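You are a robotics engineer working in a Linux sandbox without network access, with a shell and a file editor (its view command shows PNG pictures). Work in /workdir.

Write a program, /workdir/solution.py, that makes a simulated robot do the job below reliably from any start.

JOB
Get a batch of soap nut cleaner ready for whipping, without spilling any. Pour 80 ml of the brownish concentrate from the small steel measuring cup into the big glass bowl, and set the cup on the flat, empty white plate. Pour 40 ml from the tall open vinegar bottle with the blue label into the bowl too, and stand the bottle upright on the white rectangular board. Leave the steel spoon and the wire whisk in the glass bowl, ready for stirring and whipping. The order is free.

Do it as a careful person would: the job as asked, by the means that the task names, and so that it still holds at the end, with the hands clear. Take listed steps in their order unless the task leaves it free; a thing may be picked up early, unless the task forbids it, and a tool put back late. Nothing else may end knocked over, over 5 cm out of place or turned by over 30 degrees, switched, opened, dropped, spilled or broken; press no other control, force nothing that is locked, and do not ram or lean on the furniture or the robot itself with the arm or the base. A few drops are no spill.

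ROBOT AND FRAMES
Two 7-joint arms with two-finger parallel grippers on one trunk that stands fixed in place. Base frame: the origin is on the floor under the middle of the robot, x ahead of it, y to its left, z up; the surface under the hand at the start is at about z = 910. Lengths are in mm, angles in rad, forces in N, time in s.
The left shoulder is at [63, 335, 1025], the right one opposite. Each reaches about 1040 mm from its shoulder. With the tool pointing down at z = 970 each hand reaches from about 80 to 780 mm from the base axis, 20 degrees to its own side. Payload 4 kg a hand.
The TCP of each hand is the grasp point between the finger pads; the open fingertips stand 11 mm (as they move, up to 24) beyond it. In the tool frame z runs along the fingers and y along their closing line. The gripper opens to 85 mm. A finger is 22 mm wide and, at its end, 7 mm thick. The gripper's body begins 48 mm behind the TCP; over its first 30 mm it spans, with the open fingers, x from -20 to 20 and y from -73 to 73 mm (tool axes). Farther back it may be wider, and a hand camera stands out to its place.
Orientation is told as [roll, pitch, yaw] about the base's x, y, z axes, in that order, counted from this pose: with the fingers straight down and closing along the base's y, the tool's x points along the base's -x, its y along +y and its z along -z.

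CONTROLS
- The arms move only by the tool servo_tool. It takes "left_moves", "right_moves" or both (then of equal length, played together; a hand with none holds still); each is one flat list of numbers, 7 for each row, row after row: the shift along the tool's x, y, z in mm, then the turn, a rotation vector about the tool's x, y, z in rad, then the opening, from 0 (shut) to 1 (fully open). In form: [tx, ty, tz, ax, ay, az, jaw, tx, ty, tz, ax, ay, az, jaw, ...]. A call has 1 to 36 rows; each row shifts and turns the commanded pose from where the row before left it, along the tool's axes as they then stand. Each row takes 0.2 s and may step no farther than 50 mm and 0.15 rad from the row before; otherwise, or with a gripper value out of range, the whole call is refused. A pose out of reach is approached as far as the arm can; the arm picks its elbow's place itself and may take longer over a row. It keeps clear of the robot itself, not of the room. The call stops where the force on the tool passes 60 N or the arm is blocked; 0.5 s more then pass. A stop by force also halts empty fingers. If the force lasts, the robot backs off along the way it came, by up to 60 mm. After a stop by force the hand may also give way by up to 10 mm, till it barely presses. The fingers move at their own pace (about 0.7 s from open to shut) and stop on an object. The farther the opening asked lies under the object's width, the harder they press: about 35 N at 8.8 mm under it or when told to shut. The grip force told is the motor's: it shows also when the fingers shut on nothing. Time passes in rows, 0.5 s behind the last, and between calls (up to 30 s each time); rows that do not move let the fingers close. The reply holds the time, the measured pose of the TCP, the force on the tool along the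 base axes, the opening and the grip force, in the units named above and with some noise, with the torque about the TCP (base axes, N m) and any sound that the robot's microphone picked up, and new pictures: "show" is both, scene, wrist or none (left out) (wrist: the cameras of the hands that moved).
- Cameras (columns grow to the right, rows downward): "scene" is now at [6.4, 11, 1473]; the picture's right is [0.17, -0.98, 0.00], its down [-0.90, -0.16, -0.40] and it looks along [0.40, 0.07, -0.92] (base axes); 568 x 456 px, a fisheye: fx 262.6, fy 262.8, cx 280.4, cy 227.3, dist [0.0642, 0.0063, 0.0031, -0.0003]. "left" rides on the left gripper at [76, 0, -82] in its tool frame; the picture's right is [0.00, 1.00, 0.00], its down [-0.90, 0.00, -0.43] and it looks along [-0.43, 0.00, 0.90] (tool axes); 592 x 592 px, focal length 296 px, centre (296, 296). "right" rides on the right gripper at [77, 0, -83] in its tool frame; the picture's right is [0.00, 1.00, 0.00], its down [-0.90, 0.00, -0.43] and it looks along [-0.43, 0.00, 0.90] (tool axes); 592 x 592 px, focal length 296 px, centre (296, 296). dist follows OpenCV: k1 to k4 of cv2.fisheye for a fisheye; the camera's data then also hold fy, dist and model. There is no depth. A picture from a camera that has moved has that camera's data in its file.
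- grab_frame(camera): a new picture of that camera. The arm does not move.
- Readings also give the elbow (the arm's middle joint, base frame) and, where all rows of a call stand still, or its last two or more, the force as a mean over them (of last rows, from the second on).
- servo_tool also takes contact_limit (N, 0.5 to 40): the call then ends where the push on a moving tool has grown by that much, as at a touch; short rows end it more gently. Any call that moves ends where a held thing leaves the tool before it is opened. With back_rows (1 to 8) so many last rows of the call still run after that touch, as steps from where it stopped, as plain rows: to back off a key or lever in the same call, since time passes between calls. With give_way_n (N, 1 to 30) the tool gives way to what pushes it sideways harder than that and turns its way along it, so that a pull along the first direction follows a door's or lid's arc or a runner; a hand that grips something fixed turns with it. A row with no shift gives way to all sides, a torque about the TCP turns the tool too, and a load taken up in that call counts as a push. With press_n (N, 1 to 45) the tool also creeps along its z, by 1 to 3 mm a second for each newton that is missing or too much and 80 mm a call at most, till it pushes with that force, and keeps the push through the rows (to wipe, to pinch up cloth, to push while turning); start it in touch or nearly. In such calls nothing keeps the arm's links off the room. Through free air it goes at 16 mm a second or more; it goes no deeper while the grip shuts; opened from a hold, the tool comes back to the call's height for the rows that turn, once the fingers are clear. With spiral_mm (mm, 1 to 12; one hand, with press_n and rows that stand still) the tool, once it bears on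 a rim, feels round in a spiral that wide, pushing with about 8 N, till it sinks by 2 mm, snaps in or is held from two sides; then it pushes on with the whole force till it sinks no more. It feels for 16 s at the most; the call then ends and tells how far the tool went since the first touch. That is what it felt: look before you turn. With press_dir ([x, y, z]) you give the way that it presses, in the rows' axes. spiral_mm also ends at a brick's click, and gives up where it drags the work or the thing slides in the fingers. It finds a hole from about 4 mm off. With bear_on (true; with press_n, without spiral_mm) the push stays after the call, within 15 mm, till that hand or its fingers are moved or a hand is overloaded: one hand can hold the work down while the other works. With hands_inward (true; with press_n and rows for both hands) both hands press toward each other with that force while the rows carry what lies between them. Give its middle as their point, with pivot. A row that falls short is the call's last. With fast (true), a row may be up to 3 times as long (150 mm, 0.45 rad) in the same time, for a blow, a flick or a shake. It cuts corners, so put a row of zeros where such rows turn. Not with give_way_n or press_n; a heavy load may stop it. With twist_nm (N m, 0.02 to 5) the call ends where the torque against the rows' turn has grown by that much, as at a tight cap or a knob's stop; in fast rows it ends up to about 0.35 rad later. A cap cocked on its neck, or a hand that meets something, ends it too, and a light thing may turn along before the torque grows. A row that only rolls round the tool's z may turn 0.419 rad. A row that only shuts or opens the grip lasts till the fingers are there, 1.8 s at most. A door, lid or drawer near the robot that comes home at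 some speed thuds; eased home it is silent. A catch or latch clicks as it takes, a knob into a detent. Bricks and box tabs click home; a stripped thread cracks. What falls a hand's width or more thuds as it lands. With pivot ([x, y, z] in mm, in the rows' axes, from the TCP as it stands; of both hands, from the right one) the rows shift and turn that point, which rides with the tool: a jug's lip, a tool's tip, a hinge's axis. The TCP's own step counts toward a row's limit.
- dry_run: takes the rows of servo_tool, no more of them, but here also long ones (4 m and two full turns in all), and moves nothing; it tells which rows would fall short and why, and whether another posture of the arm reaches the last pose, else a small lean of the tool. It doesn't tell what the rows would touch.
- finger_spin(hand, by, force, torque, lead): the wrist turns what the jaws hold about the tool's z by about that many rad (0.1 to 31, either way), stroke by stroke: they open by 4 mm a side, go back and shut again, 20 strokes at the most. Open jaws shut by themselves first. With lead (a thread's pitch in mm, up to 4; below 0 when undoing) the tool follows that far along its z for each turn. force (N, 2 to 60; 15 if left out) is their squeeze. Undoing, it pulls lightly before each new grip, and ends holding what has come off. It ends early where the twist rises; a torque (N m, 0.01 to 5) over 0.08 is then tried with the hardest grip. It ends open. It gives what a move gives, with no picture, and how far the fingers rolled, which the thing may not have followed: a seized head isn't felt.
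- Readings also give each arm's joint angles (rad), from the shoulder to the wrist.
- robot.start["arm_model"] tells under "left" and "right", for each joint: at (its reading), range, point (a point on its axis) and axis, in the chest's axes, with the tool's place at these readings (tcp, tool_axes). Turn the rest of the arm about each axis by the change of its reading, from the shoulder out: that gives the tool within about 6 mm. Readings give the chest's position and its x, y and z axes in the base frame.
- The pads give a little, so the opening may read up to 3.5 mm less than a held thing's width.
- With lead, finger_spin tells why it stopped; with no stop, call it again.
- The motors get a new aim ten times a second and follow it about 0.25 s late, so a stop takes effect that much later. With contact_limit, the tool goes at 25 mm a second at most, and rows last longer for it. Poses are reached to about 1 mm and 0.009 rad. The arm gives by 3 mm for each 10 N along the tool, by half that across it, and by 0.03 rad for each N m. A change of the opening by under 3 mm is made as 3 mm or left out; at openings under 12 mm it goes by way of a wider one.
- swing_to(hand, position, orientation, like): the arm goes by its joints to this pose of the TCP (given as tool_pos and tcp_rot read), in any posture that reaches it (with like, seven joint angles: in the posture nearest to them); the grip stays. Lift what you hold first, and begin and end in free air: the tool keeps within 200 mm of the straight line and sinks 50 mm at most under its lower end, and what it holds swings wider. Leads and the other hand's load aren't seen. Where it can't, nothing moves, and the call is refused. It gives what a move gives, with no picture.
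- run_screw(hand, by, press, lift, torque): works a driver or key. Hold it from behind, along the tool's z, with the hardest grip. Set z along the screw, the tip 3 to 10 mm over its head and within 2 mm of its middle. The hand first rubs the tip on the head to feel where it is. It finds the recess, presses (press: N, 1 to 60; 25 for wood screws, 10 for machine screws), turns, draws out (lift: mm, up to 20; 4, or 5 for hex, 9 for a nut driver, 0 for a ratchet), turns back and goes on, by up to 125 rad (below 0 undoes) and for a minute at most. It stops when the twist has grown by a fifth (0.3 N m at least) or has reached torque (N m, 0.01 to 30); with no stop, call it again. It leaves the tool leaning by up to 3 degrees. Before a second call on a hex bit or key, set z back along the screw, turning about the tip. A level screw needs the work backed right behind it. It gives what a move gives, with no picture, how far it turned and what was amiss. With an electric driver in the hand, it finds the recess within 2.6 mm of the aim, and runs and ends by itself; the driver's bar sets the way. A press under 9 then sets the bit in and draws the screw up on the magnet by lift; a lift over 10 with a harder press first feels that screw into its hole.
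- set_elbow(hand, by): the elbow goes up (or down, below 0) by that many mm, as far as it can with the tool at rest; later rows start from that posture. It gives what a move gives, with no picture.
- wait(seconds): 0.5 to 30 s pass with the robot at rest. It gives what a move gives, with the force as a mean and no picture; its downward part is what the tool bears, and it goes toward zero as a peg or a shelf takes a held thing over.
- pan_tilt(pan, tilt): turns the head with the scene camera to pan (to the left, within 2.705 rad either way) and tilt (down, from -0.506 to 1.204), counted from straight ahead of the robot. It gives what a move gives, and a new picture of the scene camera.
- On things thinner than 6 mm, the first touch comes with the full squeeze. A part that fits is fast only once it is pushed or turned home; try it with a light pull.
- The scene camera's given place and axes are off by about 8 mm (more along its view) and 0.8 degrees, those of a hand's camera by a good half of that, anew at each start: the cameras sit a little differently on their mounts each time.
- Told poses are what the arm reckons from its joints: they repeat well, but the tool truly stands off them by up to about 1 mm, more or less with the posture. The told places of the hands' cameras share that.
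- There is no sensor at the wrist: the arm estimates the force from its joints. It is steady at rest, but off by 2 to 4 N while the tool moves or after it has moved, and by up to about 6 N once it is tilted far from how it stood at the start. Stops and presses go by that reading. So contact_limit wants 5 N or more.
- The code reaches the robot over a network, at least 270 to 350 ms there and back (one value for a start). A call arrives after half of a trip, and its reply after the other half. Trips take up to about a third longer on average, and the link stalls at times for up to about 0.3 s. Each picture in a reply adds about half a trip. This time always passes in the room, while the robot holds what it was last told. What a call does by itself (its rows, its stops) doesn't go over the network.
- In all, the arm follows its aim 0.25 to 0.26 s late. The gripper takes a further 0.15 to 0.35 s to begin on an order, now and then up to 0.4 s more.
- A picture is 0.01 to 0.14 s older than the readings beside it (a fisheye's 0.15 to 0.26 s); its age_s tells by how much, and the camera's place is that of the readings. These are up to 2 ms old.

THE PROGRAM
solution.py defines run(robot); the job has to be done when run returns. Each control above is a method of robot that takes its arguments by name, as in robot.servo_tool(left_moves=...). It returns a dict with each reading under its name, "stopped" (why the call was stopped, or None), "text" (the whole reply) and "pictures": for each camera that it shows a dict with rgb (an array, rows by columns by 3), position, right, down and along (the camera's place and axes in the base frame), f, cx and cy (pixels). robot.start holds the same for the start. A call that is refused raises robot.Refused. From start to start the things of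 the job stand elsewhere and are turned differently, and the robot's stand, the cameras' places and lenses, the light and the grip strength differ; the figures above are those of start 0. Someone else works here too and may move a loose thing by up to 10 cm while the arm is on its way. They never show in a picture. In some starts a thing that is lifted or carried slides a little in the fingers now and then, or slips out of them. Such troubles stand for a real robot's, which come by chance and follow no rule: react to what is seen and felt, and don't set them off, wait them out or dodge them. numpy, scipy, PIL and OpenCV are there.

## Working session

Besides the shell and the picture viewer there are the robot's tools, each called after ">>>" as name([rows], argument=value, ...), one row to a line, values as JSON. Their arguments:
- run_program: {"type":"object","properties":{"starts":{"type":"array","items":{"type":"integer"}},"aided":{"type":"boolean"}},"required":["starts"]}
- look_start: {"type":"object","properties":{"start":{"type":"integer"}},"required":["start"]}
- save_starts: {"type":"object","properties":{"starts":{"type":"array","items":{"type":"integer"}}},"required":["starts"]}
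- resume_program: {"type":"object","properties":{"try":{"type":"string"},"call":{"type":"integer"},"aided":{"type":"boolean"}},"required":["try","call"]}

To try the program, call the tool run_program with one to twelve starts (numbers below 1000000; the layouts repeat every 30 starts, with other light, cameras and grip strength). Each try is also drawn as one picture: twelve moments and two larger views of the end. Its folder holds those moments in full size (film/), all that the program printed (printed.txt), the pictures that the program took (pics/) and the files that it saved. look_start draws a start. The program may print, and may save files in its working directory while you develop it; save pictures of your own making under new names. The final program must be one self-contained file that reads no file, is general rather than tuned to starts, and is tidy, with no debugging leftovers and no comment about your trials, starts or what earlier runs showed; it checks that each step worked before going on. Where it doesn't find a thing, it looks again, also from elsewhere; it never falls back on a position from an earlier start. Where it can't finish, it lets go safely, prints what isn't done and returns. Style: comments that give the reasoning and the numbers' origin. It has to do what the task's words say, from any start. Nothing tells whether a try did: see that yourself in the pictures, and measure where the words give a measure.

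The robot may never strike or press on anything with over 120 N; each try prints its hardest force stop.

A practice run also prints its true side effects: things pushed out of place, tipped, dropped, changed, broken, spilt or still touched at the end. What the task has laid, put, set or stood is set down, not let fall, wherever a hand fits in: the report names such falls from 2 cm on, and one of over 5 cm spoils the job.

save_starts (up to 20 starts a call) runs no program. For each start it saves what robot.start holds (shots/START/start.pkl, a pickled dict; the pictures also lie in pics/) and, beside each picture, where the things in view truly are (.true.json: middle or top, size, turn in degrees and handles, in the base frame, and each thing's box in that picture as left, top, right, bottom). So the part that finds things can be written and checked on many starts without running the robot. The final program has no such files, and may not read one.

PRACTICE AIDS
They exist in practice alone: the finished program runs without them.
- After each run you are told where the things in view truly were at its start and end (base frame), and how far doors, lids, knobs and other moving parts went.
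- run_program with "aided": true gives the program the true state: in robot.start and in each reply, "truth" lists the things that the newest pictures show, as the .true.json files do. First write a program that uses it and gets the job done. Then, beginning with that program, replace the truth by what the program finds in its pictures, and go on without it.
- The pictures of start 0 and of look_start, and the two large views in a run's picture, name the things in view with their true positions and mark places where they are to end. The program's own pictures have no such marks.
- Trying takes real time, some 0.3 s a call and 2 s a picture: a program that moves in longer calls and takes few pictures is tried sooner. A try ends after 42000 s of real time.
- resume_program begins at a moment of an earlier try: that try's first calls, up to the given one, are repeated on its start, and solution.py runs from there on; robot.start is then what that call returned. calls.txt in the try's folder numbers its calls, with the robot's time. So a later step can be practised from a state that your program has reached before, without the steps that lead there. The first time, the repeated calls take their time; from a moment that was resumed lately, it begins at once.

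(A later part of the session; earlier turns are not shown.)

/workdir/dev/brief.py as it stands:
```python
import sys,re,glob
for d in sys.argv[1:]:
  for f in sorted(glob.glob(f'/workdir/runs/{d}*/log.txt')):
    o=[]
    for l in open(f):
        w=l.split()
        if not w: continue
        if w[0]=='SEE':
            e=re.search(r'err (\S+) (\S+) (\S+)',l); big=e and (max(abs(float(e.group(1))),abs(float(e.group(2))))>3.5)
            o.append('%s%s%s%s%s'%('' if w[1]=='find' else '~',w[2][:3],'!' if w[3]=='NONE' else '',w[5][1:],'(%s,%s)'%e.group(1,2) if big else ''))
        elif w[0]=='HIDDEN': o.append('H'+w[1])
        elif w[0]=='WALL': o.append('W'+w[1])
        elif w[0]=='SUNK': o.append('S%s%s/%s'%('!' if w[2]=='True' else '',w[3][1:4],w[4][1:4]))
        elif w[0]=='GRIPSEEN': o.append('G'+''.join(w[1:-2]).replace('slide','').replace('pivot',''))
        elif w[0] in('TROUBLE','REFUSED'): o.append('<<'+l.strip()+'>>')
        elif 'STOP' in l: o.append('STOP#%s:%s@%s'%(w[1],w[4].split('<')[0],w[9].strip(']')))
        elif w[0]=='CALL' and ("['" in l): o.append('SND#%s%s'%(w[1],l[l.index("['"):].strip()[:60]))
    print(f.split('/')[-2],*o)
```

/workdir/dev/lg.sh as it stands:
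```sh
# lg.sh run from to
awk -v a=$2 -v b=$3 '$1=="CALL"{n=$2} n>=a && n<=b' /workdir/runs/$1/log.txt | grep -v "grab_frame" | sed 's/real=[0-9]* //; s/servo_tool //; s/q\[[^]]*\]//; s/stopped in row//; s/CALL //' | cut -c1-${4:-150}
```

>>> run_program(starts=[39,44,47,52,53,54,56,57,32,46,51,41], aided=true)

```text
start 39: the program ran to its end; ended at 612 s after 392 calls; force stops 0; side effects: none; picture: runs/013_start39/film.png
truly, at the start (base frame, mm): measuring cup middle [350.0, -142.0, 936.0], turned -90.0 degrees; glass bowl middle [635.0, 100.0, 970.0], turned -90.0 degrees; side plate middle [296.0, -468.0, 920.0], turned -176.0 degrees; vinegar bottle middle [389.0, 170.0, 1026.0], turned -15.0 degrees; white board middle [635.0, 100.0, 914.0], turned -88.0 degrees; spoon middle [383.0, 290.0, 919.0], turned 0.0 degrees; whisk middle [280.0, 280.0, 937.0], turned -90.0 degrees; whipping disc middle [497.0, -143.0, 942.0], turned to -0.0 degrees (shut 0.0, open 360.0); blender foot middle [574.0, -143.0, 941.0], turned -90.0 degrees; lid middle [420.0, 450.0, 919.0], turned -90.0 degrees
truly, at the end (base frame, mm): measuring cup middle [263.0, -487.0, 942.0], turned -150.0 degrees; glass bowl middle [635.0, 100.0, 970.0], turned -90.0 degrees; side plate middle [296.0, -468.0, 920.0], turned -176.0 degrees; vinegar bottle middle [531.0, -40.0, 1034.0], turned -29.0 degrees; white board middle [635.0, 100.0, 914.0], turned -88.0 degrees; spoon middle [660.0, 120.0, 975.0], turned 178.0 degrees; whisk middle [639.0, 149.0, 1011.0], turned -113.0 degrees; lid middle [420.0, 450.0, 919.0], turned -90.0 degrees; soap nut middle [541.0, -415.0, 923.0], turned -90.0 degrees; soap nut middle [551.0, -441.0, 922.0], turned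 -90.0 degrees; soap nut middle [553.0, -402.0, 923.0], turned -90.0 degrees; soap nut middle [561.0, -423.0, 923.0], turned -90.0 degrees; soap nut middle [575.0, -400.0, 923.0], turned -90.0 degrees; soap nut middle [576.0, -448.0, 922.0], turned -90.0 degrees; soap nut dish middle [580.0, -410.0, 925.0], turned -90.0 degrees; soap nut middle [586.0, -413.0, 923.0], turned -90.0 degrees
truly, parts that move: whipping disc turns from 0 (shut) to 360 (open) degrees: -0 at the start, -0 to -0 on the way, -0 at the end; top drawer slides from 0 (shut) to 635 (open) mm: 0 at the start, 0 to 0 on the way, 0 at the end; blender high speed button slides from 0 (shut) to 3 (open) mm: -0 at the start, -0 to -0 on the way, -0 at the end; blender low speed button slides from 0 (shut) to 3 (open) mm: -0 at the start, -0 to -0 on the way, -0 at the end; kitchen scale tare button slides from 0 (shut) to 2 (open) mm: -0 at the start, -0 to -0 on the way, -0 at the end; spray bottle trigger turns from 0 (shut) to 20 (open) degrees: -0 at the start, -0 to -0 on the way, -0 at the end; second drawer slides from 0 (shut) to 635 (open) mm: 0 at the start, 0 to 0 on the way, 0 at the end
Poured 80 ml from the cup.
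Poured 39 ml from the bottle.

start 44: the program ran to its end; ended at 555 s after 351 calls; force stops 0; side effects: none; picture: runs/013_start44/film.png
truly, at the start (base frame, mm): measuring cup middle [300.0, -92.0, 936.0], turned -90.0 degrees; glass bowl middle [585.0, 150.0, 970.0], turned -90.0 degrees; side plate middle [340.0, -364.0, 920.0], turned 179.0 degrees; vinegar bottle middle [370.0, 158.0, 1026.0], turned 125.0 degrees; white board middle [585.0, 150.0, 914.0], turned -88.0 degrees; spoon middle [333.0, 340.0, 919.0], turned 0.0 degrees; whisk middle [230.0, 330.0, 937.0], turned -90.0 degrees; whipping disc middle [447.0, -93.0, 942.0], turned to -0.0 degrees (shut 0.0, open 360.0); blender foot middle [524.0, -93.0, 941.0], turned -90.0 degrees; lid middle [370.0, 500.0, 919.0], turned -90.0 degrees; paper towel middle [555.0, 484.0, 914.0], its own corners [[435.0, 584.0, 910.0], [447.0, 373.0, 914.0], [672.0, 384.0, 911.0], [659.0, 603.0, 910.0]], 96% lying open; soap nut middle [503.0, -352.0, 923.0], turned -90.0 degrees; soap nut middle [491.0, -365.0, 923.0], turned -90.0 degrees; soap nut middle [525.0, -350.0, 923.0], turned -90.0 degrees; soap nut middle [552.0, -341.0, 923.0], turned -90.0 degrees; stick blender middle [716.0, -94.0, 938.0], turned -90.0 degrees
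truly, at the end (base frame, mm): measuring cup middle [316.0, -394.0, 942.0], turned -130.0 degrees; glass bowl middle [585.0, 150.0, 970.0], turned -90.0 degrees; side plate middle [340.0, -364.0, 920.0], turned 179.0 degrees; vinegar bottle middle [481.0, 6.0, 1034.0], turned 145.0 degrees; white board middle [585.0, 150.0, 914.0], turned -88.0 degrees; spoon middle [612.0, 174.0, 977.0], turned 177.0 degrees; whisk middle [593.0, 197.0, 1011.0], turned -118.0 degrees; lid middle [370.0, 500.0, 919.0], turned -90.0 degrees; soap nut middle [491.0, -365.0, 923.0], turned -90.0 degrees; soap nut middle [501.0, -391.0, 922.0], turned -90.0 degrees; soap nut middle [503.0, -352.0, 923.0], turned -90.0 degrees; soap nut middle [511.0, -373.0, 923.0], turned -90.0 degrees; soap nut middle [526.0, -398.0, 922.0], turned -90.0 degrees; soap nut middle [525.0, -350.0, 923.0], turned -90.0 degrees; kitchen scale tare button middle [450.0, -629.0, 929.0], slid to -0.0 (shut 0.0, open 2.0); soap nut dish middle [530.0, -360.0, 925.0], turned -90.0 degrees
truly, parts that move: whipping disc turns from 0 (shut) to 360 (open) degrees: -0 at the start, -0 to -0 on the way, -0 at the end; kitchen scale tare button slides from 0 (shut) to 2 (open) mm: -0 at the start, -0 to -0 on the way, -0 at the end; top drawer slides from 0 (shut) to 635 (open) mm: 0 at the start, 0 to 0 on the way, 0 at the end; blender high speed button slides from 0 (shut) to 3 (open) mm: -0 at the start, -0 to -0 on the way, -0 at the end; blender low speed button slides from 0 (shut) to 3 (open) mm: -0 at the start, -0 to -0 on the way, -0 at the end; spray bottle trigger turns from 0 (shut) to 20 (open) degrees: -0 at the start, -0 to -0 on the way, -0 at the end; second drawer slides from 0 (shut) to 635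 (open) mm: 0 at the start, 0 to 0 on the way, 0 at the end
Poured 79 ml from the cup.
Poured 39 ml from the bottle.

start 47: the program ran to its end; ended at 537 s after 348 calls; force stops 0; side effects: none; picture: runs/013_start47/film.png
truly, at the start (base frame, mm): measuring cup middle [300.0, -142.0, 936.0], turned -90.0 degrees; glass bowl middle [585.0, 100.0, 970.0], turned -90.0 degrees; side plate middle [283.0, -356.0, 920.0], turned 170.0 degrees; vinegar bottle middle [322.0, 127.0, 1026.0], turned -79.0 degrees; white board middle [585.0, 100.0, 914.0], turned -88.0 degrees; spoon middle [333.0, 290.0, 919.0], turned 0.0 degrees; whisk middle [230.0, 280.0, 937.0], turned -90.0 degrees; whipping disc middle [447.0, -143.0, 942.0], turned to -0.0 degrees (shut 0.0, open 360.0); blender foot middle [524.0, -143.0, 941.0], turned -90.0 degrees; lid middle [370.0, 450.0, 919.0], turned -90.0 degrees
truly, at the end (base frame, mm): measuring cup middle [264.0, -391.0, 942.0], turned -120.0 degrees; glass bowl middle [585.0, 100.0, 970.0], turned -90.0 degrees; side plate middle [283.0, -356.0, 920.0], turned 170.0 degrees; vinegar bottle middle [481.0, -37.0, 1034.0], turned -93.0 degrees; white board middle [585.0, 100.0, 914.0], turned -88.0 degrees; spoon middle [612.0, 125.0, 977.0], turned 176.0 degrees; whisk middle [590.0, 149.0, 1010.0], turned -113.0 degrees; lid middle [370.0, 450.0, 919.0], turned -90.0 degrees; soap nut middle [491.0, -415.0, 923.0], turned -90.0 degrees; soap nut middle [501.0, -441.0, 922.0], turned -90.0 degrees; soap nut middle [503.0, -402.0, 923.0], turned -90.0 degrees; soap nut middle [511.0, -423.0, 923.0], turned -90.0 degrees; soap nut middle [525.0, -400.0, 923.0], turned -90.0 degrees; soap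 nut middle [526.0, -448.0, 922.0], turned -90.0 degrees; soap nut dish middle [530.0, -410.0, 925.0], turned -90.0 degrees; soap nut middle [536.0, -413.0, 923.0], turned -90.0 degrees
truly, parts that move: whipping disc turns from 0 (shut) to 360 (open) degrees: -0 at the start, -0 to -0 on the way, -0 at the end; blender high speed button slides from 0 (shut) to 3 (open) mm: -0 at the start, -0 to -0 on the way, -0 at the end; top drawer slides from 0 (shut) to 635 (open) mm: 0 at the start, 0 to 0 on the way, 0 at the end; blender low speed button slides from 0 (shut) to 3 (open) mm: -0 at the start, -0 to -0 on the way, -0 at the end; spray bottle trigger turns from 0 (shut) to 20 (open) degrees: -0 at the start, -0 to -0 on the way, -0 at the end; second drawer slides from 0 (shut) to 635 (open) mm: 0 at the start, 0 to 0 on the way, 0 at the end
Poured 80 ml from the cup.
Poured 39 ml from the bottle.

start 52: the program ran to its end; ended at 641 s after 391 calls; force stops 0; side effects: none; picture: runs/013_start52/film.png
truly, at the start (base frame, mm): measuring cup middle [400.0, -142.0, 936.0], turned -90.0 degrees; glass bowl middle [685.0, 100.0, 970.0], turned -90.0 degrees; side plate middle [353.0, -399.0, 920.0], turned 0.0 degrees; vinegar bottle middle [418.0, 113.0, 1026.0], turned 146.0 degrees; white board middle [685.0, 100.0, 914.0], turned -88.0 degrees; spoon middle [461.0, 272.0, 919.0], turned -71.0 degrees; whisk middle [330.0, 280.0, 937.0], turned -90.0 degrees; whipping disc middle [547.0, -143.0, 942.0], turned to -0.0 degrees (shut 0.0, open 360.0); blender foot middle [624.0, -143.0, 941.0], turned -90.0 degrees; lid middle [470.0, 450.0, 919.0], turned -90.0 degrees
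truly, at the end (base frame, mm): measuring cup middle [329.0, -428.0, 942.0], turned -130.0 degrees; glass bowl middle [685.0, 100.0, 970.0], turned -90.0 degrees; side plate middle [353.0, -399.0, 920.0], turned 0.0 degrees; vinegar bottle middle [581.0, -38.0, 1034.0], turned 137.0 degrees; white board middle [685.0, 100.0, 914.0], turned -88.0 degrees; spoon middle [706.0, 109.0, 972.0], turned -148.0 degrees; whisk middle [699.0, 142.0, 1006.0], turned -120.0 degrees; lid middle [470.0, 450.0, 919.0], turned -90.0 degrees; soap nut middle [591.0, -415.0, 923.0], turned -90.0 degrees; soap nut middle [601.0, -441.0, 922.0], turned -90.0 degrees; soap nut middle [603.0, -402.0, 923.0], turned -90.0 degrees
truly, parts that move: whipping disc turns from 0 (shut) to 360 (open) degrees: -0 at the start, -0 to -0 on the way, -0 at the end; top drawer slides from 0 (shut) to 635 (open) mm: 0 at the start, 0 to 0 on the way, 0 at the end; blender high speed button slides from 0 (shut) to 3 (open) mm: -0 at the start, -0 to -0 on the way, -0 at the end; blender low speed button slides from 0 (shut) to 3 (open) mm: -0 at the start, -0 to -0 on the way, -0 at the end; kitchen scale tare button slides from 0 (shut) to 2 (open) mm: -0 at the start, -0 to -0 on the way, -0 at the end; spray bottle trigger turns from 0 (shut) to 20 (open) degrees: -0 at the start, -0 to -0 on the way, -0 at the end; second drawer slides from 0 (shut) to 635 (open) mm: 0 at the start, 0 to 0 on the way, 0 at the end
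Poured 79 ml from the cup.
Poured 39 ml from the bottle.
Trouble: the left arm ended 417 mm short (stopped in row 1 (left hand): the held thing left the tool; the commanded pose is now the measured one).

start 53: the program ran to its end; ended at 541 s after 363 calls; force stops 0; side effects: none; picture: runs/013_start53/film.png
truly, at the start (base frame, mm): measuring cup middle [350.0, -142.0, 936.0], turned -90.0 degrees; glass bowl middle [635.0, 100.0, 970.0], turned -90.0 degrees; side plate middle [319.0, -437.0, 920.0], turned 128.0 degrees; vinegar bottle middle [415.0, 112.0, 1026.0], turned -12.0 degrees; white board middle [635.0, 100.0, 914.0], turned -88.0 degrees; spoon middle [413.0, 266.0, 919.0], turned -117.0 degrees; whisk middle [280.0, 280.0, 937.0], turned -90.0 degrees; whipping disc middle [497.0, -143.0, 942.0], turned to -0.0 degrees (shut 0.0, open 360.0); blender foot middle [574.0, -143.0, 941.0], turned -90.0 degrees; lid middle [420.0, 450.0, 919.0], turned -90.0 degrees
truly, at the end (base frame, mm): measuring cup middle [288.0, -466.0, 942.0], turned -140.0 degrees; glass bowl middle [635.0, 100.0, 970.0], turned -90.0 degrees; side plate middle [319.0, -437.0, 920.0], turned 128.0 degrees; vinegar bottle middle [535.0, -38.0, 1034.0], turned -28.0 degrees; white board middle [635.0, 100.0, 914.0], turned -88.0 degrees; spoon middle [661.0, 117.0, 976.0], turned 173.0 degrees; whisk middle [641.0, 148.0, 1011.0], turned -113.0 degrees; lid middle [420.0, 450.0, 919.0], turned -90.0 degrees; soap nut middle [541.0, -415.0, 923.0], turned -90.0 degrees; soap nut middle [551.0, -441.0, 922.0], turned -90.0 degrees; soap nut middle [553.0, -402.0, 923.0], turned -90.0 degrees; soap nut middle [561.0, -423.0, 923.0],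 turned -90.0 degrees; soap nut middle [575.0, -400.0, 923.0], turned -90.0 degrees; soap nut middle [576.0, -448.0, 922.0], turned -90.0 degrees; soap nut dish middle [580.0, -410.0, 925.0], turned -90.0 degrees; soap nut middle [586.0, -413.0, 923.0], turned -90.0 degrees
truly, parts that move: whipping disc turns from 0 (shut) to 360 (open) degrees: -0 at the start, -0 to -0 on the way, -0 at the end; top drawer slides from 0 (shut) to 635 (open) mm: 0 at the start, 0 to 0 on the way, 0 at the end; blender high speed button slides from 0 (shut) to 3 (open) mm: -0 at the start, -0 to -0 on the way, -0 at the end; blender low speed button slides from 0 (shut) to 3 (open) mm: -0 at the start, -0 to -0 on the way, -0 at the end; kitchen scale tare button slides from 0 (shut) to 2 (open) mm: -0 at the start, -0 to -0 on the way, -0 at the end; spray bottle trigger turns from 0 (shut) to 20 (open) degrees: -0 at the start, -0 to -0 on the way, -0 at the end; second drawer slides from 0 (shut) to 635 (open) mm: 0 at the start, 0 to 0 on the way, 0 at the end
Poured 80 ml from the cup.
Poured 40 ml from the bottle.

start 54: the program ran to its end; ended at 532 s after 326 calls; force stops 0; side effects: none; picture: runs/013_start54/film.png
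truly, at the start (base frame, mm): measuring cup middle [400.0, -142.0, 936.0], turned -90.0 degrees; glass bowl middle [685.0, 100.0, 970.0], turned -90.0 degrees; side plate middle [372.0, -477.0, 920.0], turned 58.0 degrees; vinegar bottle middle [434.0, 72.0, 1026.0], turned -71.0 degrees; white board middle [685.0, 100.0, 914.0], turned -88.0 degrees; spoon middle [474.0, 275.0, 919.0], turned 93.0 degrees; whisk middle [330.0, 280.0, 937.0], turned -90.0 degrees; whipping disc middle [547.0, -143.0, 942.0], turned to -0.0 degrees (shut 0.0, open 360.0); blender foot middle [624.0, -143.0, 941.0], turned -90.0 degrees; lid middle [470.0, 450.0, 919.0], turned -90.0 degrees
truly, at the end (base frame, mm): measuring cup middle [336.0, -499.0, 942.0], turned -150.0 degrees; glass bowl middle [685.0, 100.0, 970.0], turned -90.0 degrees; side plate middle [372.0, -477.0, 920.0], turned 58.0 degrees; vinegar bottle middle [582.0, -40.0, 1034.0], turned -86.0 degrees; white board middle [685.0, 100.0, 914.0], turned -88.0 degrees; spoon middle [701.0, 123.0, 974.0], turned -159.0 degrees; whisk middle [687.0, 148.0, 1011.0], turned -116.0 degrees; lid middle [470.0, 450.0, 919.0], turned -90.0 degrees; soap nut middle [591.0, -415.0, 923.0], turned -90.0 degrees; soap nut middle [601.0, -441.0, 922.0], turned -90.0 degrees; soap nut middle [603.0, -402.0, 923.0], turned -90.0 degrees
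truly, parts that move: whipping disc turns from 0 (shut) to 360 (open) degrees: -0 at the start, -0 to -0 on the way, -0 at the end; top drawer slides from 0 (shut) to 635 (open) mm: 0 at the start, 0 to 0 on the way, 0 at the end; blender high speed button slides from 0 (shut) to 3 (open) mm: -0 at the start, -0 to -0 on the way, -0 at the end; blender low speed button slides from 0 (shut) to 3 (open) mm: -0 at the start, -0 to -0 on the way, -0 at the end; kitchen scale tare button slides from 0 (shut) to 2 (open) mm: -0 at the start, -0 to -0 on the way, -0 at the end; spray bottle trigger turns from 0 (shut) to 20 (open) degrees: -0 at the start, -0 to -0 on the way, -0 at the end; second drawer slides from 0 (shut) to 635 (open) mm: 0 at the start, 0 to 0 on the way, 0 at the end
Poured 79 ml from the cup.
Poured 41 ml from the bottle.

start 56: the program ran to its end; ended at 519 s after 331 calls; force stops 0; side effects: none; picture: runs/013_start56/film.png
truly, at the start (base frame, mm): measuring cup middle [350.0, -92.0, 936.0], turned -90.0 degrees; glass bowl middle [635.0, 150.0, 970.0], turned -90.0 degrees; side plate middle [325.0, -333.0, 920.0], turned 53.0 degrees; vinegar bottle middle [421.0, 219.0, 1026.0], turned 127.0 degrees; white board middle [635.0, 150.0, 914.0], turned -88.0 degrees; spoon middle [383.0, 340.0, 919.0], turned 0.0 degrees; whisk middle [280.0, 330.0, 937.0], turned -90.0 degrees; whipping disc middle [497.0, -93.0, 942.0], turned to -0.0 degrees (shut 0.0, open 360.0); blender foot middle [574.0, -93.0, 941.0], turned -90.0 degrees; lid middle [420.0, 500.0, 919.0], turned -90.0 degrees; soap nut middle [553.0, -352.0, 923.0], turned -90.0 degrees; soap nut middle [541.0, -365.0, 923.0], turned -90.0 degrees
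truly, at the end (base frame, mm): measuring cup middle [302.0, -370.0, 942.0], turned -120.0 degrees; glass bowl middle [635.0, 150.0, 970.0], turned -90.0 degrees; side plate middle [325.0, -333.0, 920.0], turned 53.0 degrees; vinegar bottle middle [530.0, 11.0, 1034.0], turned 96.0 degrees; white board middle [635.0, 150.0, 914.0], turned -88.0 degrees; spoon middle [657.0, 147.0, 972.0], turned 173.0 degrees; whisk middle [635.0, 198.0, 1012.0], turned -115.0 degrees; lid middle [420.0, 500.0, 919.0], turned -90.0 degrees; soap nut middle [541.0, -365.0, 923.0], turned -90.0 degrees; soap nut middle [551.0, -391.0, 922.0], turned -90.0 degrees; soap nut middle [553.0, -352.0, 923.0], turned -90.0 degrees; soap nut middle [561.0, -373.0, 923.0], turned -90.0 degrees; kitchen scale tare button middle [500.0, -629.0, 929.0], slid to -0.0 (shut 0.0, open 2.0); soap nut middle [576.0, -398.0, 922.0], turned -90.0 degrees; soap nut middle [575.0, -350.0, 923.0], turned -90.0 degrees; soap nut dish middle [580.0, -360.0, 925.0], turned -90.0 degrees
truly, parts that move: whipping disc turns from 0 (shut) to 360 (open) degrees: -0 at the start, -0 to -0 on the way, -0 at the end; kitchen scale tare button slides from 0 (shut) to 2 (open) mm: -0 at the start, -0 to -0 on the way, -0 at the end; top drawer slides from 0 (shut) to 635 (open) mm: 0 at the start, 0 to 0 on the way, 0 at the end; blender high speed button slides from 0 (shut) to 3 (open) mm: -0 at the start, -0 to -0 on the way, -0 at the end; blender low speed button slides from 0 (shut) to 3 (open) mm: -0 at the start, -0 to -0 on the way, -0 at the end; spray bottle trigger turns from 0 (shut) to 20 (open) degrees: -0 at the start, -0 to -0 on the way, -0 at the end; second drawer slides from 0 (shut) to 635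 (open) mm: 0 at the start, 0 to 0 on the way, 0 at the end
Poured 79 ml from the cup.
Poured 39 ml from the bottle.

start 57: the program ran to its end; ended at 546 s after 338 calls; force stops 0; side effects: none; picture: runs/013_start57/film.png
truly, at the start (base frame, mm): measuring cup middle [400.0, -142.0, 936.0], turned -90.0 degrees; glass bowl middle [685.0, 100.0, 970.0], turned -90.0 degrees; side plate middle [347.0, -425.0, 920.0], turned -3.0 degrees; vinegar bottle middle [467.0, 213.0, 1026.0], turned -163.0 degrees; white board middle [685.0, 100.0, 914.0], turned -88.0 degrees; spoon middle [433.0, 290.0, 919.0], turned 0.0 degrees; whisk middle [330.0, 280.0, 937.0], turned -90.0 degrees; whipping disc middle [547.0, -143.0, 942.0], turned to -0.0 degrees (shut 0.0, open 360.0); blender foot middle [624.0, -143.0, 941.0], turned -90.0 degrees; lid middle [470.0, 450.0, 919.0], turned -90.0 degrees
truly, at the end (base frame, mm): measuring cup middle [316.0, -454.0, 942.0], turned -139.0 degrees; glass bowl middle [685.0, 100.0, 970.0], turned -90.0 degrees; side plate middle [347.0, -425.0, 920.0], turned -3.0 degrees; vinegar bottle middle [582.0, -41.0, 1034.0], turned -178.0 degrees; white board middle [685.0, 100.0, 914.0], turned -88.0 degrees; spoon middle [705.0, 109.0, 972.0], turned -149.0 degrees; whisk middle [688.0, 147.0, 1012.0], turned -117.0 degrees; lid middle [470.0, 450.0, 919.0], turned -90.0 degrees; soap nut middle [591.0, -415.0, 923.0], turned -90.0 degrees; soap nut middle [601.0, -441.0, 922.0], turned -90.0 degrees; soap nut middle [603.0, -402.0, 923.0], turned -90.0 degrees
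truly, parts that move: whipping disc turns from 0 (shut) to 360 (open) degrees: -0 at the start, -0 to -0 on the way, -0 at the end; spray bottle trigger turns from 0 (shut) to 20 (open) degrees: -0 at the start, -0 to -0 on the way, -0 at the end; top drawer slides from 0 (shut) to 635 (open) mm: 0 at the start, 0 to 0 on the way, 0 at the end; blender high speed button slides from 0 (shut) to 3 (open) mm: -0 at the start, -0 to -0 on the way, -0 at the end; blender low speed button slides from 0 (shut) to 3 (open) mm: -0 at the start, -0 to -0 on the way, -0 at the end; kitchen scale tare button slides from 0 (shut) to 2 (open) mm: -0 at the start, -0 to -0 on the way, -0 at the end; second drawer slides from 0 (shut) to 635 (open) mm: 0 at the start, 0 to 0 on the way, 0 at the end
Poured 79 ml from the cup.
Poured 40 ml from the bottle.

start 32: the program ran to its end; ended at 522 s after 326 calls; force stops 0; side effects: none; picture: runs/013_start32/film.png
truly, at the start (base frame, mm): measuring cup middle [400.0, -92.0, 936.0], turned -90.0 degrees; glass bowl middle [685.0, 150.0, 970.0], turned -90.0 degrees; side plate middle [364.0, -453.0, 920.0], turned -105.0 degrees; vinegar bottle middle [394.0, 289.0, 1026.0], turned -109.0 degrees; white board middle [685.0, 150.0, 914.0], turned -88.0 degrees; spoon middle [484.0, 343.0, 919.0], turned 82.0 degrees; whisk middle [337.0, 493.0, 937.0], turned -85.0 degrees; whipping disc middle [547.0, -93.0, 942.0], turned to -0.0 degrees (shut 0.0, open 360.0); blender foot middle [624.0, -93.0, 941.0], turned -90.0 degrees; lid middle [470.0, 500.0, 919.0], turned -90.0 degrees
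truly, at the end (base frame, mm): measuring cup middle [327.0, -476.0, 942.0], turned -149.0 degrees; glass bowl middle [685.0, 150.0, 970.0], turned -90.0 degrees; side plate middle [364.0, -453.0, 920.0], turned -105.0 degrees; vinegar bottle middle [581.0, 8.0, 1034.0], turned -140.0 degrees; white board middle [685.0, 150.0, 914.0], turned -88.0 degrees; spoon middle [741.0, 147.0, 986.0], turned -179.0 degrees; whisk middle [692.0, 198.0, 1009.0], turned -112.0 degrees; lid middle [470.0, 500.0, 919.0], turned -90.0 degrees; soap nut middle [591.0, -365.0, 923.0], turned -90.0 degrees; soap nut middle [601.0, -391.0, 922.0], turned -90.0 degrees
truly, parts that move: whipping disc turns from 0 (shut) to 360 (open) degrees: -0 at the start, -0 to -0 on the way, -0 at the end; top drawer slides from 0 (shut) to 635 (open) mm: 0 at the start, 0 to 0 on the way, 0 at the end; blender high speed button slides from 0 (shut) to 3 (open) mm: -0 at the start, -0 to -0 on the way, -0 at the end; blender low speed button slides from 0 (shut) to 3 (open) mm: -0 at the start, -0 to -0 on the way, -0 at the end; kitchen scale tare button slides from 0 (shut) to 2 (open) mm: -0 at the start, -0 to -0 on the way, -0 at the end; spray bottle trigger turns from 0 (shut) to 20 (open) degrees: -0 at the start, -0 to -0 on the way, -0 at the end; second drawer slides from 0 (shut) to 635 (open) mm: 0 at the start, 0 to 0 on the way, 0 at the end
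Poured 81 ml from the cup.
Poured 41 ml from the bottle.

start 46: the program ran to its end; ended at 512 s after 331 calls; force stops 0; side effects: none; picture: runs/013_start46/film.png
truly, at the start (base frame, mm): measuring cup middle [300.0, -142.0, 936.0], turned -90.0 degrees; glass bowl middle [585.0, 100.0, 970.0], turned -90.0 degrees; side plate middle [283.0, -395.0, 920.0], turned 88.0 degrees; vinegar bottle middle [219.0, 119.0, 1026.0], turned 122.0 degrees; white board middle [585.0, 100.0, 914.0], turned -88.0 degrees; spoon middle [354.0, 246.0, 919.0], turned 117.0 degrees; whisk middle [219.0, 504.0, 937.0], turned -83.0 degrees; whipping disc middle [447.0, -143.0, 942.0], turned to -0.0 degrees (shut 0.0, open 360.0); blender foot middle [524.0, -143.0, 941.0], turned -90.0 degrees; lid middle [370.0, 450.0, 919.0], turned -90.0 degrees
truly, at the end (base frame, mm): measuring cup middle [257.0, -426.0, 942.0], turned -130.0 degrees; glass bowl middle [585.0, 100.0, 970.0], turned -90.0 degrees; side plate middle [283.0, -395.0, 920.0], turned 88.0 degrees; vinegar bottle middle [479.0, -40.0, 1034.0], turned 87.0 degrees; white board middle [585.0, 100.0, 914.0], turned -88.0 degrees; spoon middle [616.0, 128.0, 978.0], turned 175.0 degrees; whisk middle [587.0, 150.0, 1010.0], turned -111.0 degrees; lid middle [370.0, 450.0, 919.0], turned -90.0 degrees; soap nut middle [491.0, -415.0, 923.0], turned -90.0 degrees; soap nut middle [501.0, -441.0, 922.0], turned -90.0 degrees; soap nut middle [503.0, -402.0, 923.0], turned -90.0 degrees; soap nut middle [511.0, -423.0, 923.0], turned -90.0 degrees; soap nut middle [525.0, -400.0, 923.0], turned -90.0 degrees; soap nut middle [526.0, -448.0, 922.0], turned -90.0 degrees; soap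 nut dish middle [530.0, -410.0, 925.0], turned -90.0 degrees; soap nut middle [536.0, -413.0, 923.0], turned -90.0 degrees
truly, parts that move: whipping disc turns from 0 (shut) to 360 (open) degrees: -0 at the start, -0 to -0 on the way, -0 at the end; blender high speed button slides from 0 (shut) to 3 (open) mm: -0 at the start, -0 to -0 on the way, -0 at the end; top drawer slides from 0 (shut) to 635 (open) mm: 0 at the start, 0 to 0 on the way, 0 at the end; blender low speed button slides from 0 (shut) to 3 (open) mm: -0 at the start, -0 to -0 on the way, -0 at the end; kitchen scale tare button slides from 0 (shut) to 2 (open) mm: -0 at the start, -0 to -0 on the way, -0 at the end; spray bottle trigger turns from 0 (shut) to 20 (open) degrees: -0 at the start, -0 to -0 on the way, -0 at the end; second drawer slides from 0 (shut) to 635 (open) mm: 0 at the start, 0 to 0 on the way, 0 at the end
Poured 80 ml from the cup.
Trouble: it found no way there; nothing moved.
Poured 40 ml from the bottle.

start 51: the program ran to its end; ended at 600 s after 395 calls; force stops 0; side effects: none; picture: runs/013_start51/film.png
truly, at the start (base frame, mm): measuring cup middle [300.0, -192.0, 936.0], turned -90.0 degrees; glass bowl middle [585.0, 50.0, 970.0], turned -90.0 degrees; side plate middle [269.0, -550.0, 920.0], turned -79.0 degrees; vinegar bottle middle [363.0, 17.0, 1026.0], turned -79.0 degrees; white board middle [585.0, 50.0, 914.0], turned -88.0 degrees; spoon middle [350.0, 184.0, 919.0], turned 66.0 degrees; whisk middle [230.0, 230.0, 937.0], turned -90.0 degrees; whipping disc middle [447.0, -193.0, 942.0], turned to -0.0 degrees (shut 0.0, open 360.0); blender foot middle [524.0, -193.0, 941.0], turned -90.0 degrees; lid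 middle [370.0, 400.0, 919.0], turned -90.0 degrees; paper towel middle [555.0, 384.0, 914.0], its own corners [[435.0, 484.0, 910.0], [447.0, 273.0, 914.0], [672.0, 284.0, 911.0], [659.0, 503.0, 910.0]], 96% lying open
truly, at the end (base frame, mm): measuring cup middle [229.0, -557.0, 942.0], turned -173.0 degrees; glass bowl middle [585.0, 50.0, 970.0], turned -90.0 degrees; side plate middle [269.0, -550.0, 920.0], turned -79.0 degrees; vinegar bottle middle [482.0, -92.0, 1034.0], turned -99.0 degrees; white board middle [585.0, 50.0, 914.0], turned -88.0 degrees; spoon middle [609.0, 67.0, 975.0], turned 180.0 degrees; whisk middle [588.0, 100.0, 1011.0], turned -116.0 degrees; lid middle [370.0, 400.0, 919.0], turned -90.0 degrees; soap nut middle [491.0, -465.0, 923.0], turned -90.0 degrees; soap nut middle [503.0, -452.0, 923.0], turned -90.0 degrees; soap nut middle [501.0, -491.0, 922.0], turned -90.0 degrees; soap nut middle [511.0, -473.0, 923.0], turned -90.0 degrees; soap nut middle [525.0, -450.0, 923.0], turned -90.0 degrees; soap nut dish middle [530.0, -460.0, 925.0], turned -90.0 degrees; soap nut middle [536.0, -463.0, 923.0], turned -90.0 degrees; soap nut middle [526.0, -498.0, 922.0], turned -90.0 degrees
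truly, parts that move: whipping disc turns from 0 (shut) to 360 (open) degrees: -0 at the start, -0 to -0 on the way, -0 at the end; blender high speed button slides from 0 (shut) to 3 (open) mm: -0 at the start, -0 to -0 on the way, -0 at the end; blender low speed button slides from 0 (shut) to 3 (open) mm: -0 at the start, -0 to -0 on the way, -0 at the end; top drawer slides from 0 (shut) to 635 (open) mm: 0 at the start, 0 to 0 on the way, 0 at the end; kitchen scale tare button slides from 0 (shut) to 2 (open) mm: -0 at the start, -0 to -0 on the way, -0 at the end; spray bottle trigger turns from 0 (shut) to 20 (open) degrees: -0 at the start, -0 to -0 on the way, -0 at the end; second drawer slides from 0 (shut) to 635 (open) mm: 0 at the start, 0 to 0 on the way, 0 at the end
Poured 80 ml from the cup.
Poured 39 ml from the bottle.

start 41: the program ran to its end; ended at 549 s after 321 calls; force stops 0; side effects: none; picture: runs/013_start41/film.png
truly, at the start (base frame, mm): measuring cup middle [400.0, -142.0, 936.0], turned -90.0 degrees; glass bowl middle [685.0, 100.0, 970.0], turned -90.0 degrees; side plate middle [369.0, -416.0, 920.0], turned -29.0 degrees; vinegar bottle middle [327.0, 218.0, 1026.0], turned 83.0 degrees; white board middle [685.0, 100.0, 914.0], turned -88.0 degrees; spoon middle [465.0, 206.0, 919.0], turned 63.0 degrees; whisk middle [387.0, 378.0, 937.0], turned -180.0 degrees; whipping disc middle [547.0, -143.0, 942.0], turned to -0.0 degrees (shut 0.0, open 360.0); blender foot middle [624.0, -143.0, 941.0], turned -90.0 degrees; lid middle [470.0, 450.0, 919.0], turned -90.0 degrees
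truly, at the end (base frame, mm): measuring cup middle [338.0, -444.0, 942.0], turned -139.0 degrees; glass bowl middle [685.0, 100.0, 970.0], turned -90.0 degrees; side plate middle [369.0, -416.0, 920.0], turned -29.0 degrees; vinegar bottle middle [582.0, -41.0, 1034.0], turned 53.0 degrees; white board middle [685.0, 100.0, 914.0], turned -88.0 degrees; spoon middle [704.0, 110.0, 971.0], turned -150.0 degrees; whisk middle [684.0, 150.0, 1012.0], turned -115.0 degrees; lid middle [470.0, 450.0, 919.0], turned -90.0 degrees; soap nut middle [591.0, -415.0, 923.0], turned -90.0 degrees; soap nut middle [601.0, -441.0, 922.0], turned -90.0 degrees; soap nut middle [603.0, -402.0, 923.0], turned -90.0 degrees
truly, parts that move: whipping disc turns from 0 (shut) to 360 (open) degrees: -0 at the start, -0 to -0 on the way, -0 at the end; top drawer slides from 0 (shut) to 635 (open) mm: 0 at the start, 0 to 0 on the way, 0 at the end; blender high speed button slides from 0 (shut) to 3 (open) mm: -0 at the start, -0 to -0 on the way, -0 at the end; blender low speed button slides from 0 (shut) to 3 (open) mm: -0 at the start, -0 to -0 on the way, -0 at the end; kitchen scale tare button slides from 0 (shut) to 2 (open) mm: -0 at the start, -0 to -0 on the way, -0 at the end; spray bottle trigger turns from 0 (shut) to 20 (open) degrees: -0 at the start, -0 to -0 on the way, -0 at the end; second drawer slides from 0 (shut) to 635 (open) mm: 0 at the start, 0 to 0 on the way, 0 at the end
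Poured 80 ml from the cup.
Poured 40 ml from the bottle.
```

```bash
cd /workdir && python dev/brief.py 013 | sed 's/ S.00\/.00//g; s/(\(-\?[0-9]\.[0-9]\),\(-\?[0-9]\.[0-9]\))//g' | cut -c1-700
```

```text
013_start32 W-710 bot.66 cup.78 pla.92 boa.69 spo.67 whi.41(-16.9,-0.5) cup.68 ~cup.70 ~cup.76 S.82/.59 S.80/.57 bot.54 pla.59 pla.63 cup.55 bot.85 ~bot.81 ~bot.82 ~bot.87 ~bot.90 boa.67 GTrue[0.0.1.][-0.-1.0.] bot.79 H0 spo.64 ~spo.73 ~spo.72 H418 H422 whi.49 ~whi.56(-11.3,-2.1) ~whi.59 H1824
013_start39 W-750 bot.75 cup.81 pla.88 boa.69 spo.56 whi.38 cup.67 ~cup.83 ~cup.75 S.83/.60 S.79/.56 bot.85 pla.64 pla.64 cup.54 bot.83 ~bot.76 ~bot.77 ~bot.75 ~bot.82 boa.72 GTrue[0.0.1.][0.0.0.] bot.82 H0 spo.77 ~spo.78 ~spo.73 STOP#304:rises_to@1094.4 spo.57 spo.50 ~spo.54 STOP#317:close_in@962.7 spo.52 ~spo.49 STOP#325:close_in@958.7 spo.51 ~spo.43 ~spo.48 H856 H856 whi.51 ~whi.66 ~whi.67 STOP#363:rises_to@976.3 whi.52 ~whi.67 ~whi.54 H2236
013_start41 W-750 bot.79 cup.78 pla.86 boa.72 spo.72 whi!.32 cup.67 ~cup.74 ~cup.69 S.73/.58 S.73/.54 bot.56 pla.68 pla.69 cup.55 bot.80 ~bot.79 ~bot.79 ~bot.78 ~bot.80 boa.75 GTrue[0.0.0.][0.0.0.] bot.84 H0 spo.80 ~spo.77 ~spo.71 H895 H899 whi.37 whi.43 ~whi.55 ~whi.60 H2176
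013_start44 W-710 bot.77 cup.78 pla.90 boa.68 spo.56 whi.35 cup.67 ~cup.73 ~cup.78 S.80/.56 S.80/.52 bot.80 pla.73 pla.72 cup.56 bot.83 ~bot.80 ~bot.80 ~bot.78 ~bot.88 boa.74 GTrue[0.0.7.][0.-6.0.] bot.71 H0 spo.80 ~spo.78 ~spo.76 H810 H814 whi.50 ~whi.61 ~whi.59 STOP#320:rises_to@1048.3 whi.52 whi.56 ~whi.62 ~whi.69 H2104
013_start46 W-750 bot.86 cup.77 pla.89 boa.65 spo.59 whi.46(-12.5,-1.6) cup.67 ~cup.72 ~cup.65 S.74/.57 S.75/.56 bot.78 pla.67 pla.66 cup.58 <<REFUSED swing_to ['reach', 'take', 'pour_from', 'do_bottle'] it found no way there; nothing moved>> bot.54 bot.77 ~bot.76 ~bot.74 ~bot.81 ~bot.75 boa.72 GTrue[0.0.2.][0.-1.-0.] bot.79 H0 spo.49 ~spo.52 ~spo.55 H819 H927 whi.49 ~whi.70 ~whi.75 H2183
013_start47 W-750 bot.80 cup.82 pla.95 boa.64 spo.50 whi.36 cup.68 ~cup.74 ~cup.76 S.78/.64 S.79/.55 bot.92 pla.72 pla.71 cup.58 bot.89 ~bot.78 ~bot.76 ~bot.74 ~bot.74 boa.73 GTrue[0.0.1.][0.0.0.] bot.81 H0 spo.80 ~spo.79 ~spo.74 H868 H866 whi.51 ~whi.64 ~whi.71 H2322
013_start51 W-810 bot.72 cup.68 pla.85 boa.64 spo.61 whi.44 cup.66 ~cup.67 ~cup.74 STOP#20:rises_to@991.9 cup.62 cup.68 ~cup.68 ~cup.75 S.72/.54 S.70/.53 bot.75 pla.62 pla.62 cup.58 bot.78 ~bot.77 ~bot.84 ~bot.91 ~bot.87 S!.00/.19 STOP#190:lift@1037.4 STOP#192:lift@1037.5 bot.82 ~bot.83 ~bot.80 ~bot.91 ~bot.81 S!.00/.28 STOP#213:lift@1031.6 STOP#215:lift@1031.4 bot.82 ~bot.83 ~bot.85 ~bot.87 ~bot.81 boa.72 GTrue[0.0.0.][-0.-1.0.] bot.81 H0 spo.71 ~spo.74 ~spo.73 H901 H909 whi.50 ~whi.64 ~whi.72 H2419
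013_start52 W-760 bot.78 cup.74 pla.82 boa.69 spo.58 whi.42 cup.66 ~cup.73 ~cup.80 S.76/.53 S.76/.53 bot.80 pla.66 pla.66 cup.56 bot.78 ~bot.76 ~bot.72 ~bot.72 ~bot.67 boa.74 GTrue[0.0.1.][0.0.0.] bot.72 H0 spo.64 ~spo!.30(56.8,0.7) spo.73 spo.68 ~spo.78 ~spo.76 H866 H871 whi.50 ~whi.70 ~whi.74 SND#329['heard: thud'] STOP#331:carry@1093.8 <<TROUBLE the left arm ended 417 mm short (stopped in row 1 (left hand): the held thing left the tool; the commanded pose is now the measured one)>> H867 whi.48(-12.4,-9.0) whi.49 ~whi.62 ~whi.69 STOP#358:rises_to@1020.2 whi.48(-12.4,-8.8) whi.48(-12.1,-8.7) ~whi.52(-11.2,-7.6) ~whi.55(-11.2,-8.4) STOP#379:do_utensil@1064.6 H2772
013_start53 W-760 bot.74 cup.80 pla.88 boa.66 spo.56 whi.43 cup.67 ~cup.75 ~cup.74 S.72/.59 S.72/.58 bot.81 pla.66 pla.69 cup.53 bot.77 ~bot.68 ~bot.72 ~bot.70 ~bot.73 boa.74 GTrue[0.0.-1.][0.1.-0.] STOP#301:do_bottle@1018.1 bot.78 H0 spo.67 ~spo.74 ~spo.70 H816 H809 whi.51 ~whi.73 ~whi.55 H2051
013_start54 W-750 bot.84 cup.75 pla.89 boa.70 spo.67 whi.42 cup.69 ~cup.75 ~cup.75 S.72/.57 S.68/.56 bot.86 pla.66 pla.69 cup.53 bot.84 ~bot.77 ~bot.78 ~bot.77 ~bot.79 boa.75 GTrue[0.0.0.][0.0.0.] bot.82 H0 spo.60 ~spo.73 ~spo.74 H905 H903 whi.50 ~whi.62 ~whi.74 H2558
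013_start56 W-710 bot.70 cup.78 pla.93 boa.64 spo.49 whi.41(-10.5,-2.5) cup.67 ~cup.75 ~cup.80 S.77/.53 S.75/.57 bot!.32(8.0,-14.8) pla.69 pla.70 cup.55 bot.72 ~bot.75 ~bot.74 ~bot.74 ~bot.72 boa.73 GTrue[0.0.0.][0.0.0.] bot.70 H0 spo.78 ~spo.75 ~spo.68 H696 H807 whi.52 ~whi.67 ~whi.67 H2672
013_start57 W-760 bot.80 cup.84 pla.89 boa.73 spo!.43 whi.39 cup.69 ~cup.78 ~cup.66 S.78/.60 S.77/.57 bot!.47 pla.65 pla.67 cup.58 bot.89 ~bot.79 ~bot.78 ~bot.80 ~bot.82 boa.74 GTrue[0.0.1.][0.0.0.] bot.72 H0 spo.67 spo.81 ~spo.75 ~spo.75 H875 H876 whi.48 ~whi.65 ~whi.67 H2348
```

```bash
cd /workdir && bash dev/lg.sh 013_start39 302 338 135 | grep -v "VOL" | cut -c1-135 | grep -v "set_gap\|release"; echo; bash dev/lg.sh 013_start46 148 160 130 | grep -v "VOL\|TRUE"; grep -B4 REFUSED runs/013_start46/log.txt | cut -c1-200;  grep -A7 REFUSED runs/013_start46/log.txt | cut -c1-170
```

```text
302 t=409.1 rises_to<lift left [362.7 289.2 981.3]  F[-0.9 -0.8 -3.0] gap 9.6  
  TRUE 302 spoon [383.0, 290.0, 963.0] 0.0 0 [954.0, 973.0]
304 t=412.6 rises_to<lift left [362.4 289.5 1094.4]  F[0.0 -1.4 -1.7] gap 0.0 STOP  10 (left hand): the held thing left the tool; the c
  TRUE 304 spoon [293.0, 304.0, 933.0] -21.0 12 [904.0, 962.0]
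305 t=414.4 lift<take wait right [287.7 -426.1 1235.0]  F[1.8 0.2 -0.7] gap 84.8  
308 t=419.6 take<do_utensil left [382.5 290.4 1094.5]  F[-2.1 -1.4 -1.1] gap 30.0  
309 t=421.8 take<do_utensil left [382.1 289.7 1094.5]  F[-1.5 -1.0 -0.9] gap 84.8  
310 t=423.0 reach<take left [381.9 289.6 1044.8]  F[-0.5 -0.6 1.0] gap 84.8  
  SEE find spoon ok fit 0.57 other 0.31 [292.2 304.9 910. ] -21.7 err -1.0 0.6 -0.7 pic 143
312 t=426.2 reach<take left [292.3 304.9 1044.5]  F[1.1 -0.3 -0.6] gap 84.8  
  SEE find spoon ok fit 0.50 other 0.38 [287.8 306.1 910. ] -21.7 err -5.6 0.1 -0.7 pic 144
314 t=430.2 close_in<take left [292.8 304.7 1044.7]  F[1.0 -0.1 -0.4] gap 30.0  
315 t=433.9 close_in<take left [287.5 305.9 971.7]  F[-1.3 -1.0 2.5] gap 30.0  
  SEE confirm spoon ok fit 0.54 other 0.00 [288.4 305.  910. ] -20.1 err -4.6 -0.7 0.9 pic 145
317 t=436.1 close_in<take left [287.6 306.1 962.7]  F[-0.6 -1.2 1.9] gap 30.0 STOP  3 (left hand): the force on the tool changed by as 
  TRUE 317 spoon [292.0, 305.0, 933.0] -21.0 12 [904.0, 962.0]
  TRUE 317 whisk [281.0, 280.0, 937.0] -90.0 2 [909.0, 964.0]
318 t=438.1 take<do_utensil left [291.9 304.2 1044.8]  F[-0.7 -0.6 -1.4] gap 30.0  
  TRUE 318 spoon [291.0, 305.0, 933.0] -21.0 12 [904.0, 962.0]
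  TRUE 318 whisk [280.0, 280.0, 937.0] -90.0 0 [910.0, 963.0]
319 t=440.1 take<do_utensil left [291.9 304.2 1044.8]  F[-0.8 -0.5 -1.4] gap 85.2  
320 t=441.2 reach<take left [287.5 305.3 1044.7]  F[0.8 0.1 -0.4] gap 85.2  
  SEE find spoon ok fit 0.52 other 0.36 [287.2 306.1 910. ] -20.6 err -4.0 -0.3 0.4 pic 146
322 t=445.0 close_in<take left [287.4 305.3 1044.7]  F[0.7 0.1 -0.4] gap 29.6  
323 t=448.9 close_in<take left [267.8 313.1 972.4]  F[-1.8 -0.8 2.1] gap 29.6  
  SEE confirm spoon ok fit 0.49 other 0.00 [295.2 303.4 910. ] -20.0 err 4.5 0.0 1.0 pic 147
325 t=451.1 close_in<take left [268.3 312.8 958.7]  F[-0.9 -0.8 1.5] gap 30.0 STOP  3 (left hand): the force on the tool changed by as 
  TRUE 325 spoon [291.0, 306.0, 933.0] -21.0 12 [904.0, 962.0]
  TRUE 325 whisk [280.0, 280.0, 936.0] -90.0 0 [910.0, 963.0]
326 t=453.3 take<do_utensil left [287.7 306.1 1044.9]  F[-1.0 -0.5 -1.8] gap 30.0  
  TRUE 326 whisk [280.0, 280.0, 937.0] -90.0 0 [910.0, 963.0]
327 t=455.7 take<do_utensil left [287.8 306.2 1045.4]  F[-1.5 -0.7 -1.1] gap 85.2  
328 t=456.8 reach<take left [286.7 306.5 1045.4]  F[-0.8 -1.5 -0.2] gap 85.2  
  SEE find spoon ok fit 0.51 other 0.38 [286.7 306.6 910. ] -20.9 err -4.3 -1.0 0.1 pic 148
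330 t=460.6 close_in<take left [286.8 306.3 1045.4]  F[-0.8 -1.6 -0.2] gap 30.4  
331 t=464.7 close_in<take left [249.2 320.8 972.0]  F[0.5 -1.0 0.4] gap 30.4  
  SEE confirm spoon ok fit 0.43 other 0.00 [292.2 305.6 910. ] -20.3 err 1.2 0.1 0.7 pic 149
333 t=467.5 close_in<take left [248.7 320.4 936.8]  F[0.1 -1.2 1.0] gap 30.4  
  SEE confirm spoon ok fit 0.48 other 0.00 [295.3 304.1 910. ] -19.0 err 4.7 -0.3 2.0 pic 150
335 t=470.0 lift<take left [248.6 320.4 936.6]  F[-0.2 -0.9 0.7] gap 10.8  
  TRUE 335 spoon [290.0, 305.0, 933.0] -21.0 13 [903.0, 963.0]
336 t=472.8 rises_to<lift left [248.8 321.1 981.4]  F[0.9 -1.5 -3.4] gap 10.8  
  TRUE 336 spoon [290.0, 306.0, 978.0] -21.0 13 [948.0, 1008.0]
338 t=476.1 rises_to<lift left [248.8 320.8 1094.5]  F[0.1 -0.7 -1.0] gap 10.8  
  TRUE 338 spoon [290.0, 305.0, 1091.0] -21.0 13 [1061.0, 1121.0]

148 t=206.2 leave<do_cup right [227.1 -461.3 1032.9]  F[2.6 1.9 -0.5] gap 85.1  
  SEE find cup ok fit 0.58 other 0.42 [ 284.7 -391.5  916. ] 50.6 err 0.8 1.0 0.6 pic 73
150 t=211.8 reach<watch_bowl swing_to left [540.7 222.7 1237.5]  F[-0.9 -3.8 0.6] gap 85.1  
151 t=212.8 reach<watch_bowl left [541.1 220.9 1210.0]  F[-0.3 -4.3 2.9] gap 85.1  
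153 t=215.8 reach<take right [311.1 -453.8 1238.6]  F[1.4 1.2 -0.8] gap 85.1  
REFUSED swing_to ['reach', 'take', 'pour_from', 'do_bottle'] it found no way there; nothing moved
154 t=217.3 go_to_lookout<search left [540.7 221.5 1238.6]  F[-0.8 -3.3 0.8] gap 85.1  
155 t=222.4 go_to_lookout<search swing_to left [287.1 426.3 1235.8]  F[0.9 0.2 2.6] gap 85.1  
156 t=230.0 go_to_lookout<search swing_to right [287.0 -426.0 1236.2]  F[0.6 0.2 -2.3] gap 85.1  
158 t=234.6 go_to_lookout<search swing_to right [415.4 -175.4 1240.2]  F[1.4 -0.4 1.3] gap 85.1  
  SEE find bottle ok fit 0.54 other 0.00 [218.2 118.5 910. ] 0.0 err -0.0 0.9 0.0 pic 76
160 t=240.7 reach<watch_bowl swing_to left [540.9 222.2 1238.0]  F[0.7 -2.6 1.5] gap 85.1  
CALL 151 t=212.8 real=794 reach<watch_bowl servo_tool left [541.1 220.9 1210.0] q[-1.0 0.5 -1.3 1.3 -0.1 1.3 1.0] F[-0.3 -4.3 2.9] gap 85.1  
CALL 152 t=212.8 real=796 surface<watch_bowl grab_frame left PIC 74
  VOL 212.8 379.5 r0.10 [585.3 100.5 950.9] tilt -1
CALL 153 t=215.8 real=799 reach<take servo_tool right [311.1 -453.8 1238.6] q[-1.7 -0.0 -0.4 1.6 -0.8 2.0 2.1] F[1.4 1.2 -0.8] gap 85.1  
REFUSED swing_to ['reach', 'take', 'pour_from', 'do_bottle'] it found no way there; nothing moved
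REFUSED swing_to ['reach', 'take', 'pour_from', 'do_bottle'] it found no way there; nothing moved
CALL 154 t=217.3 real=801 go_to_lookout<search servo_tool left [540.7 221.5 1238.6] q[-0.9 0.5 -1.3 1.2 -0.1 1.4 1.0] F[-0.8 -3.3 0.8] gap 85.1  
CALL 155 t=222.4 real=807 go_to_lookout<search swing_to left [287.1 426.3 1235.8] q[-2.6 0.4 -2.6 1.5 0.3 1.7 -0.2] F[0.9 0.2 2.6] gap 85.1  
CALL 156 t=230.0 real=814 go_to_lookout<search swing_to right [287.0 -426.0 1236.2] q[-2.6 0.4 -2.6 1.5 0.3 1.7 -0.2] F[0.6 0.2 -2.3] gap 85.1  
CALL 157 t=230.0 real=816 search<place_of grab_frame right PIC 75
CALL 158 t=234.6 real=821 go_to_lookout<search swing_to right [415.4 -175.4 1240.2] q[-1.3 0.3 -1.9 1.4 0.0 1.4 0.6] F[1.4 -0.4 1.3] gap 85.1  
CALL 159 t=234.6 real=822 search<place_of grab_frame right PIC 76
  SEE find bottle ok fit 0.54 other 0.00 [218.2 118.5 910. ] 0.0 err -0.0 0.9 0.0 pic 76
```

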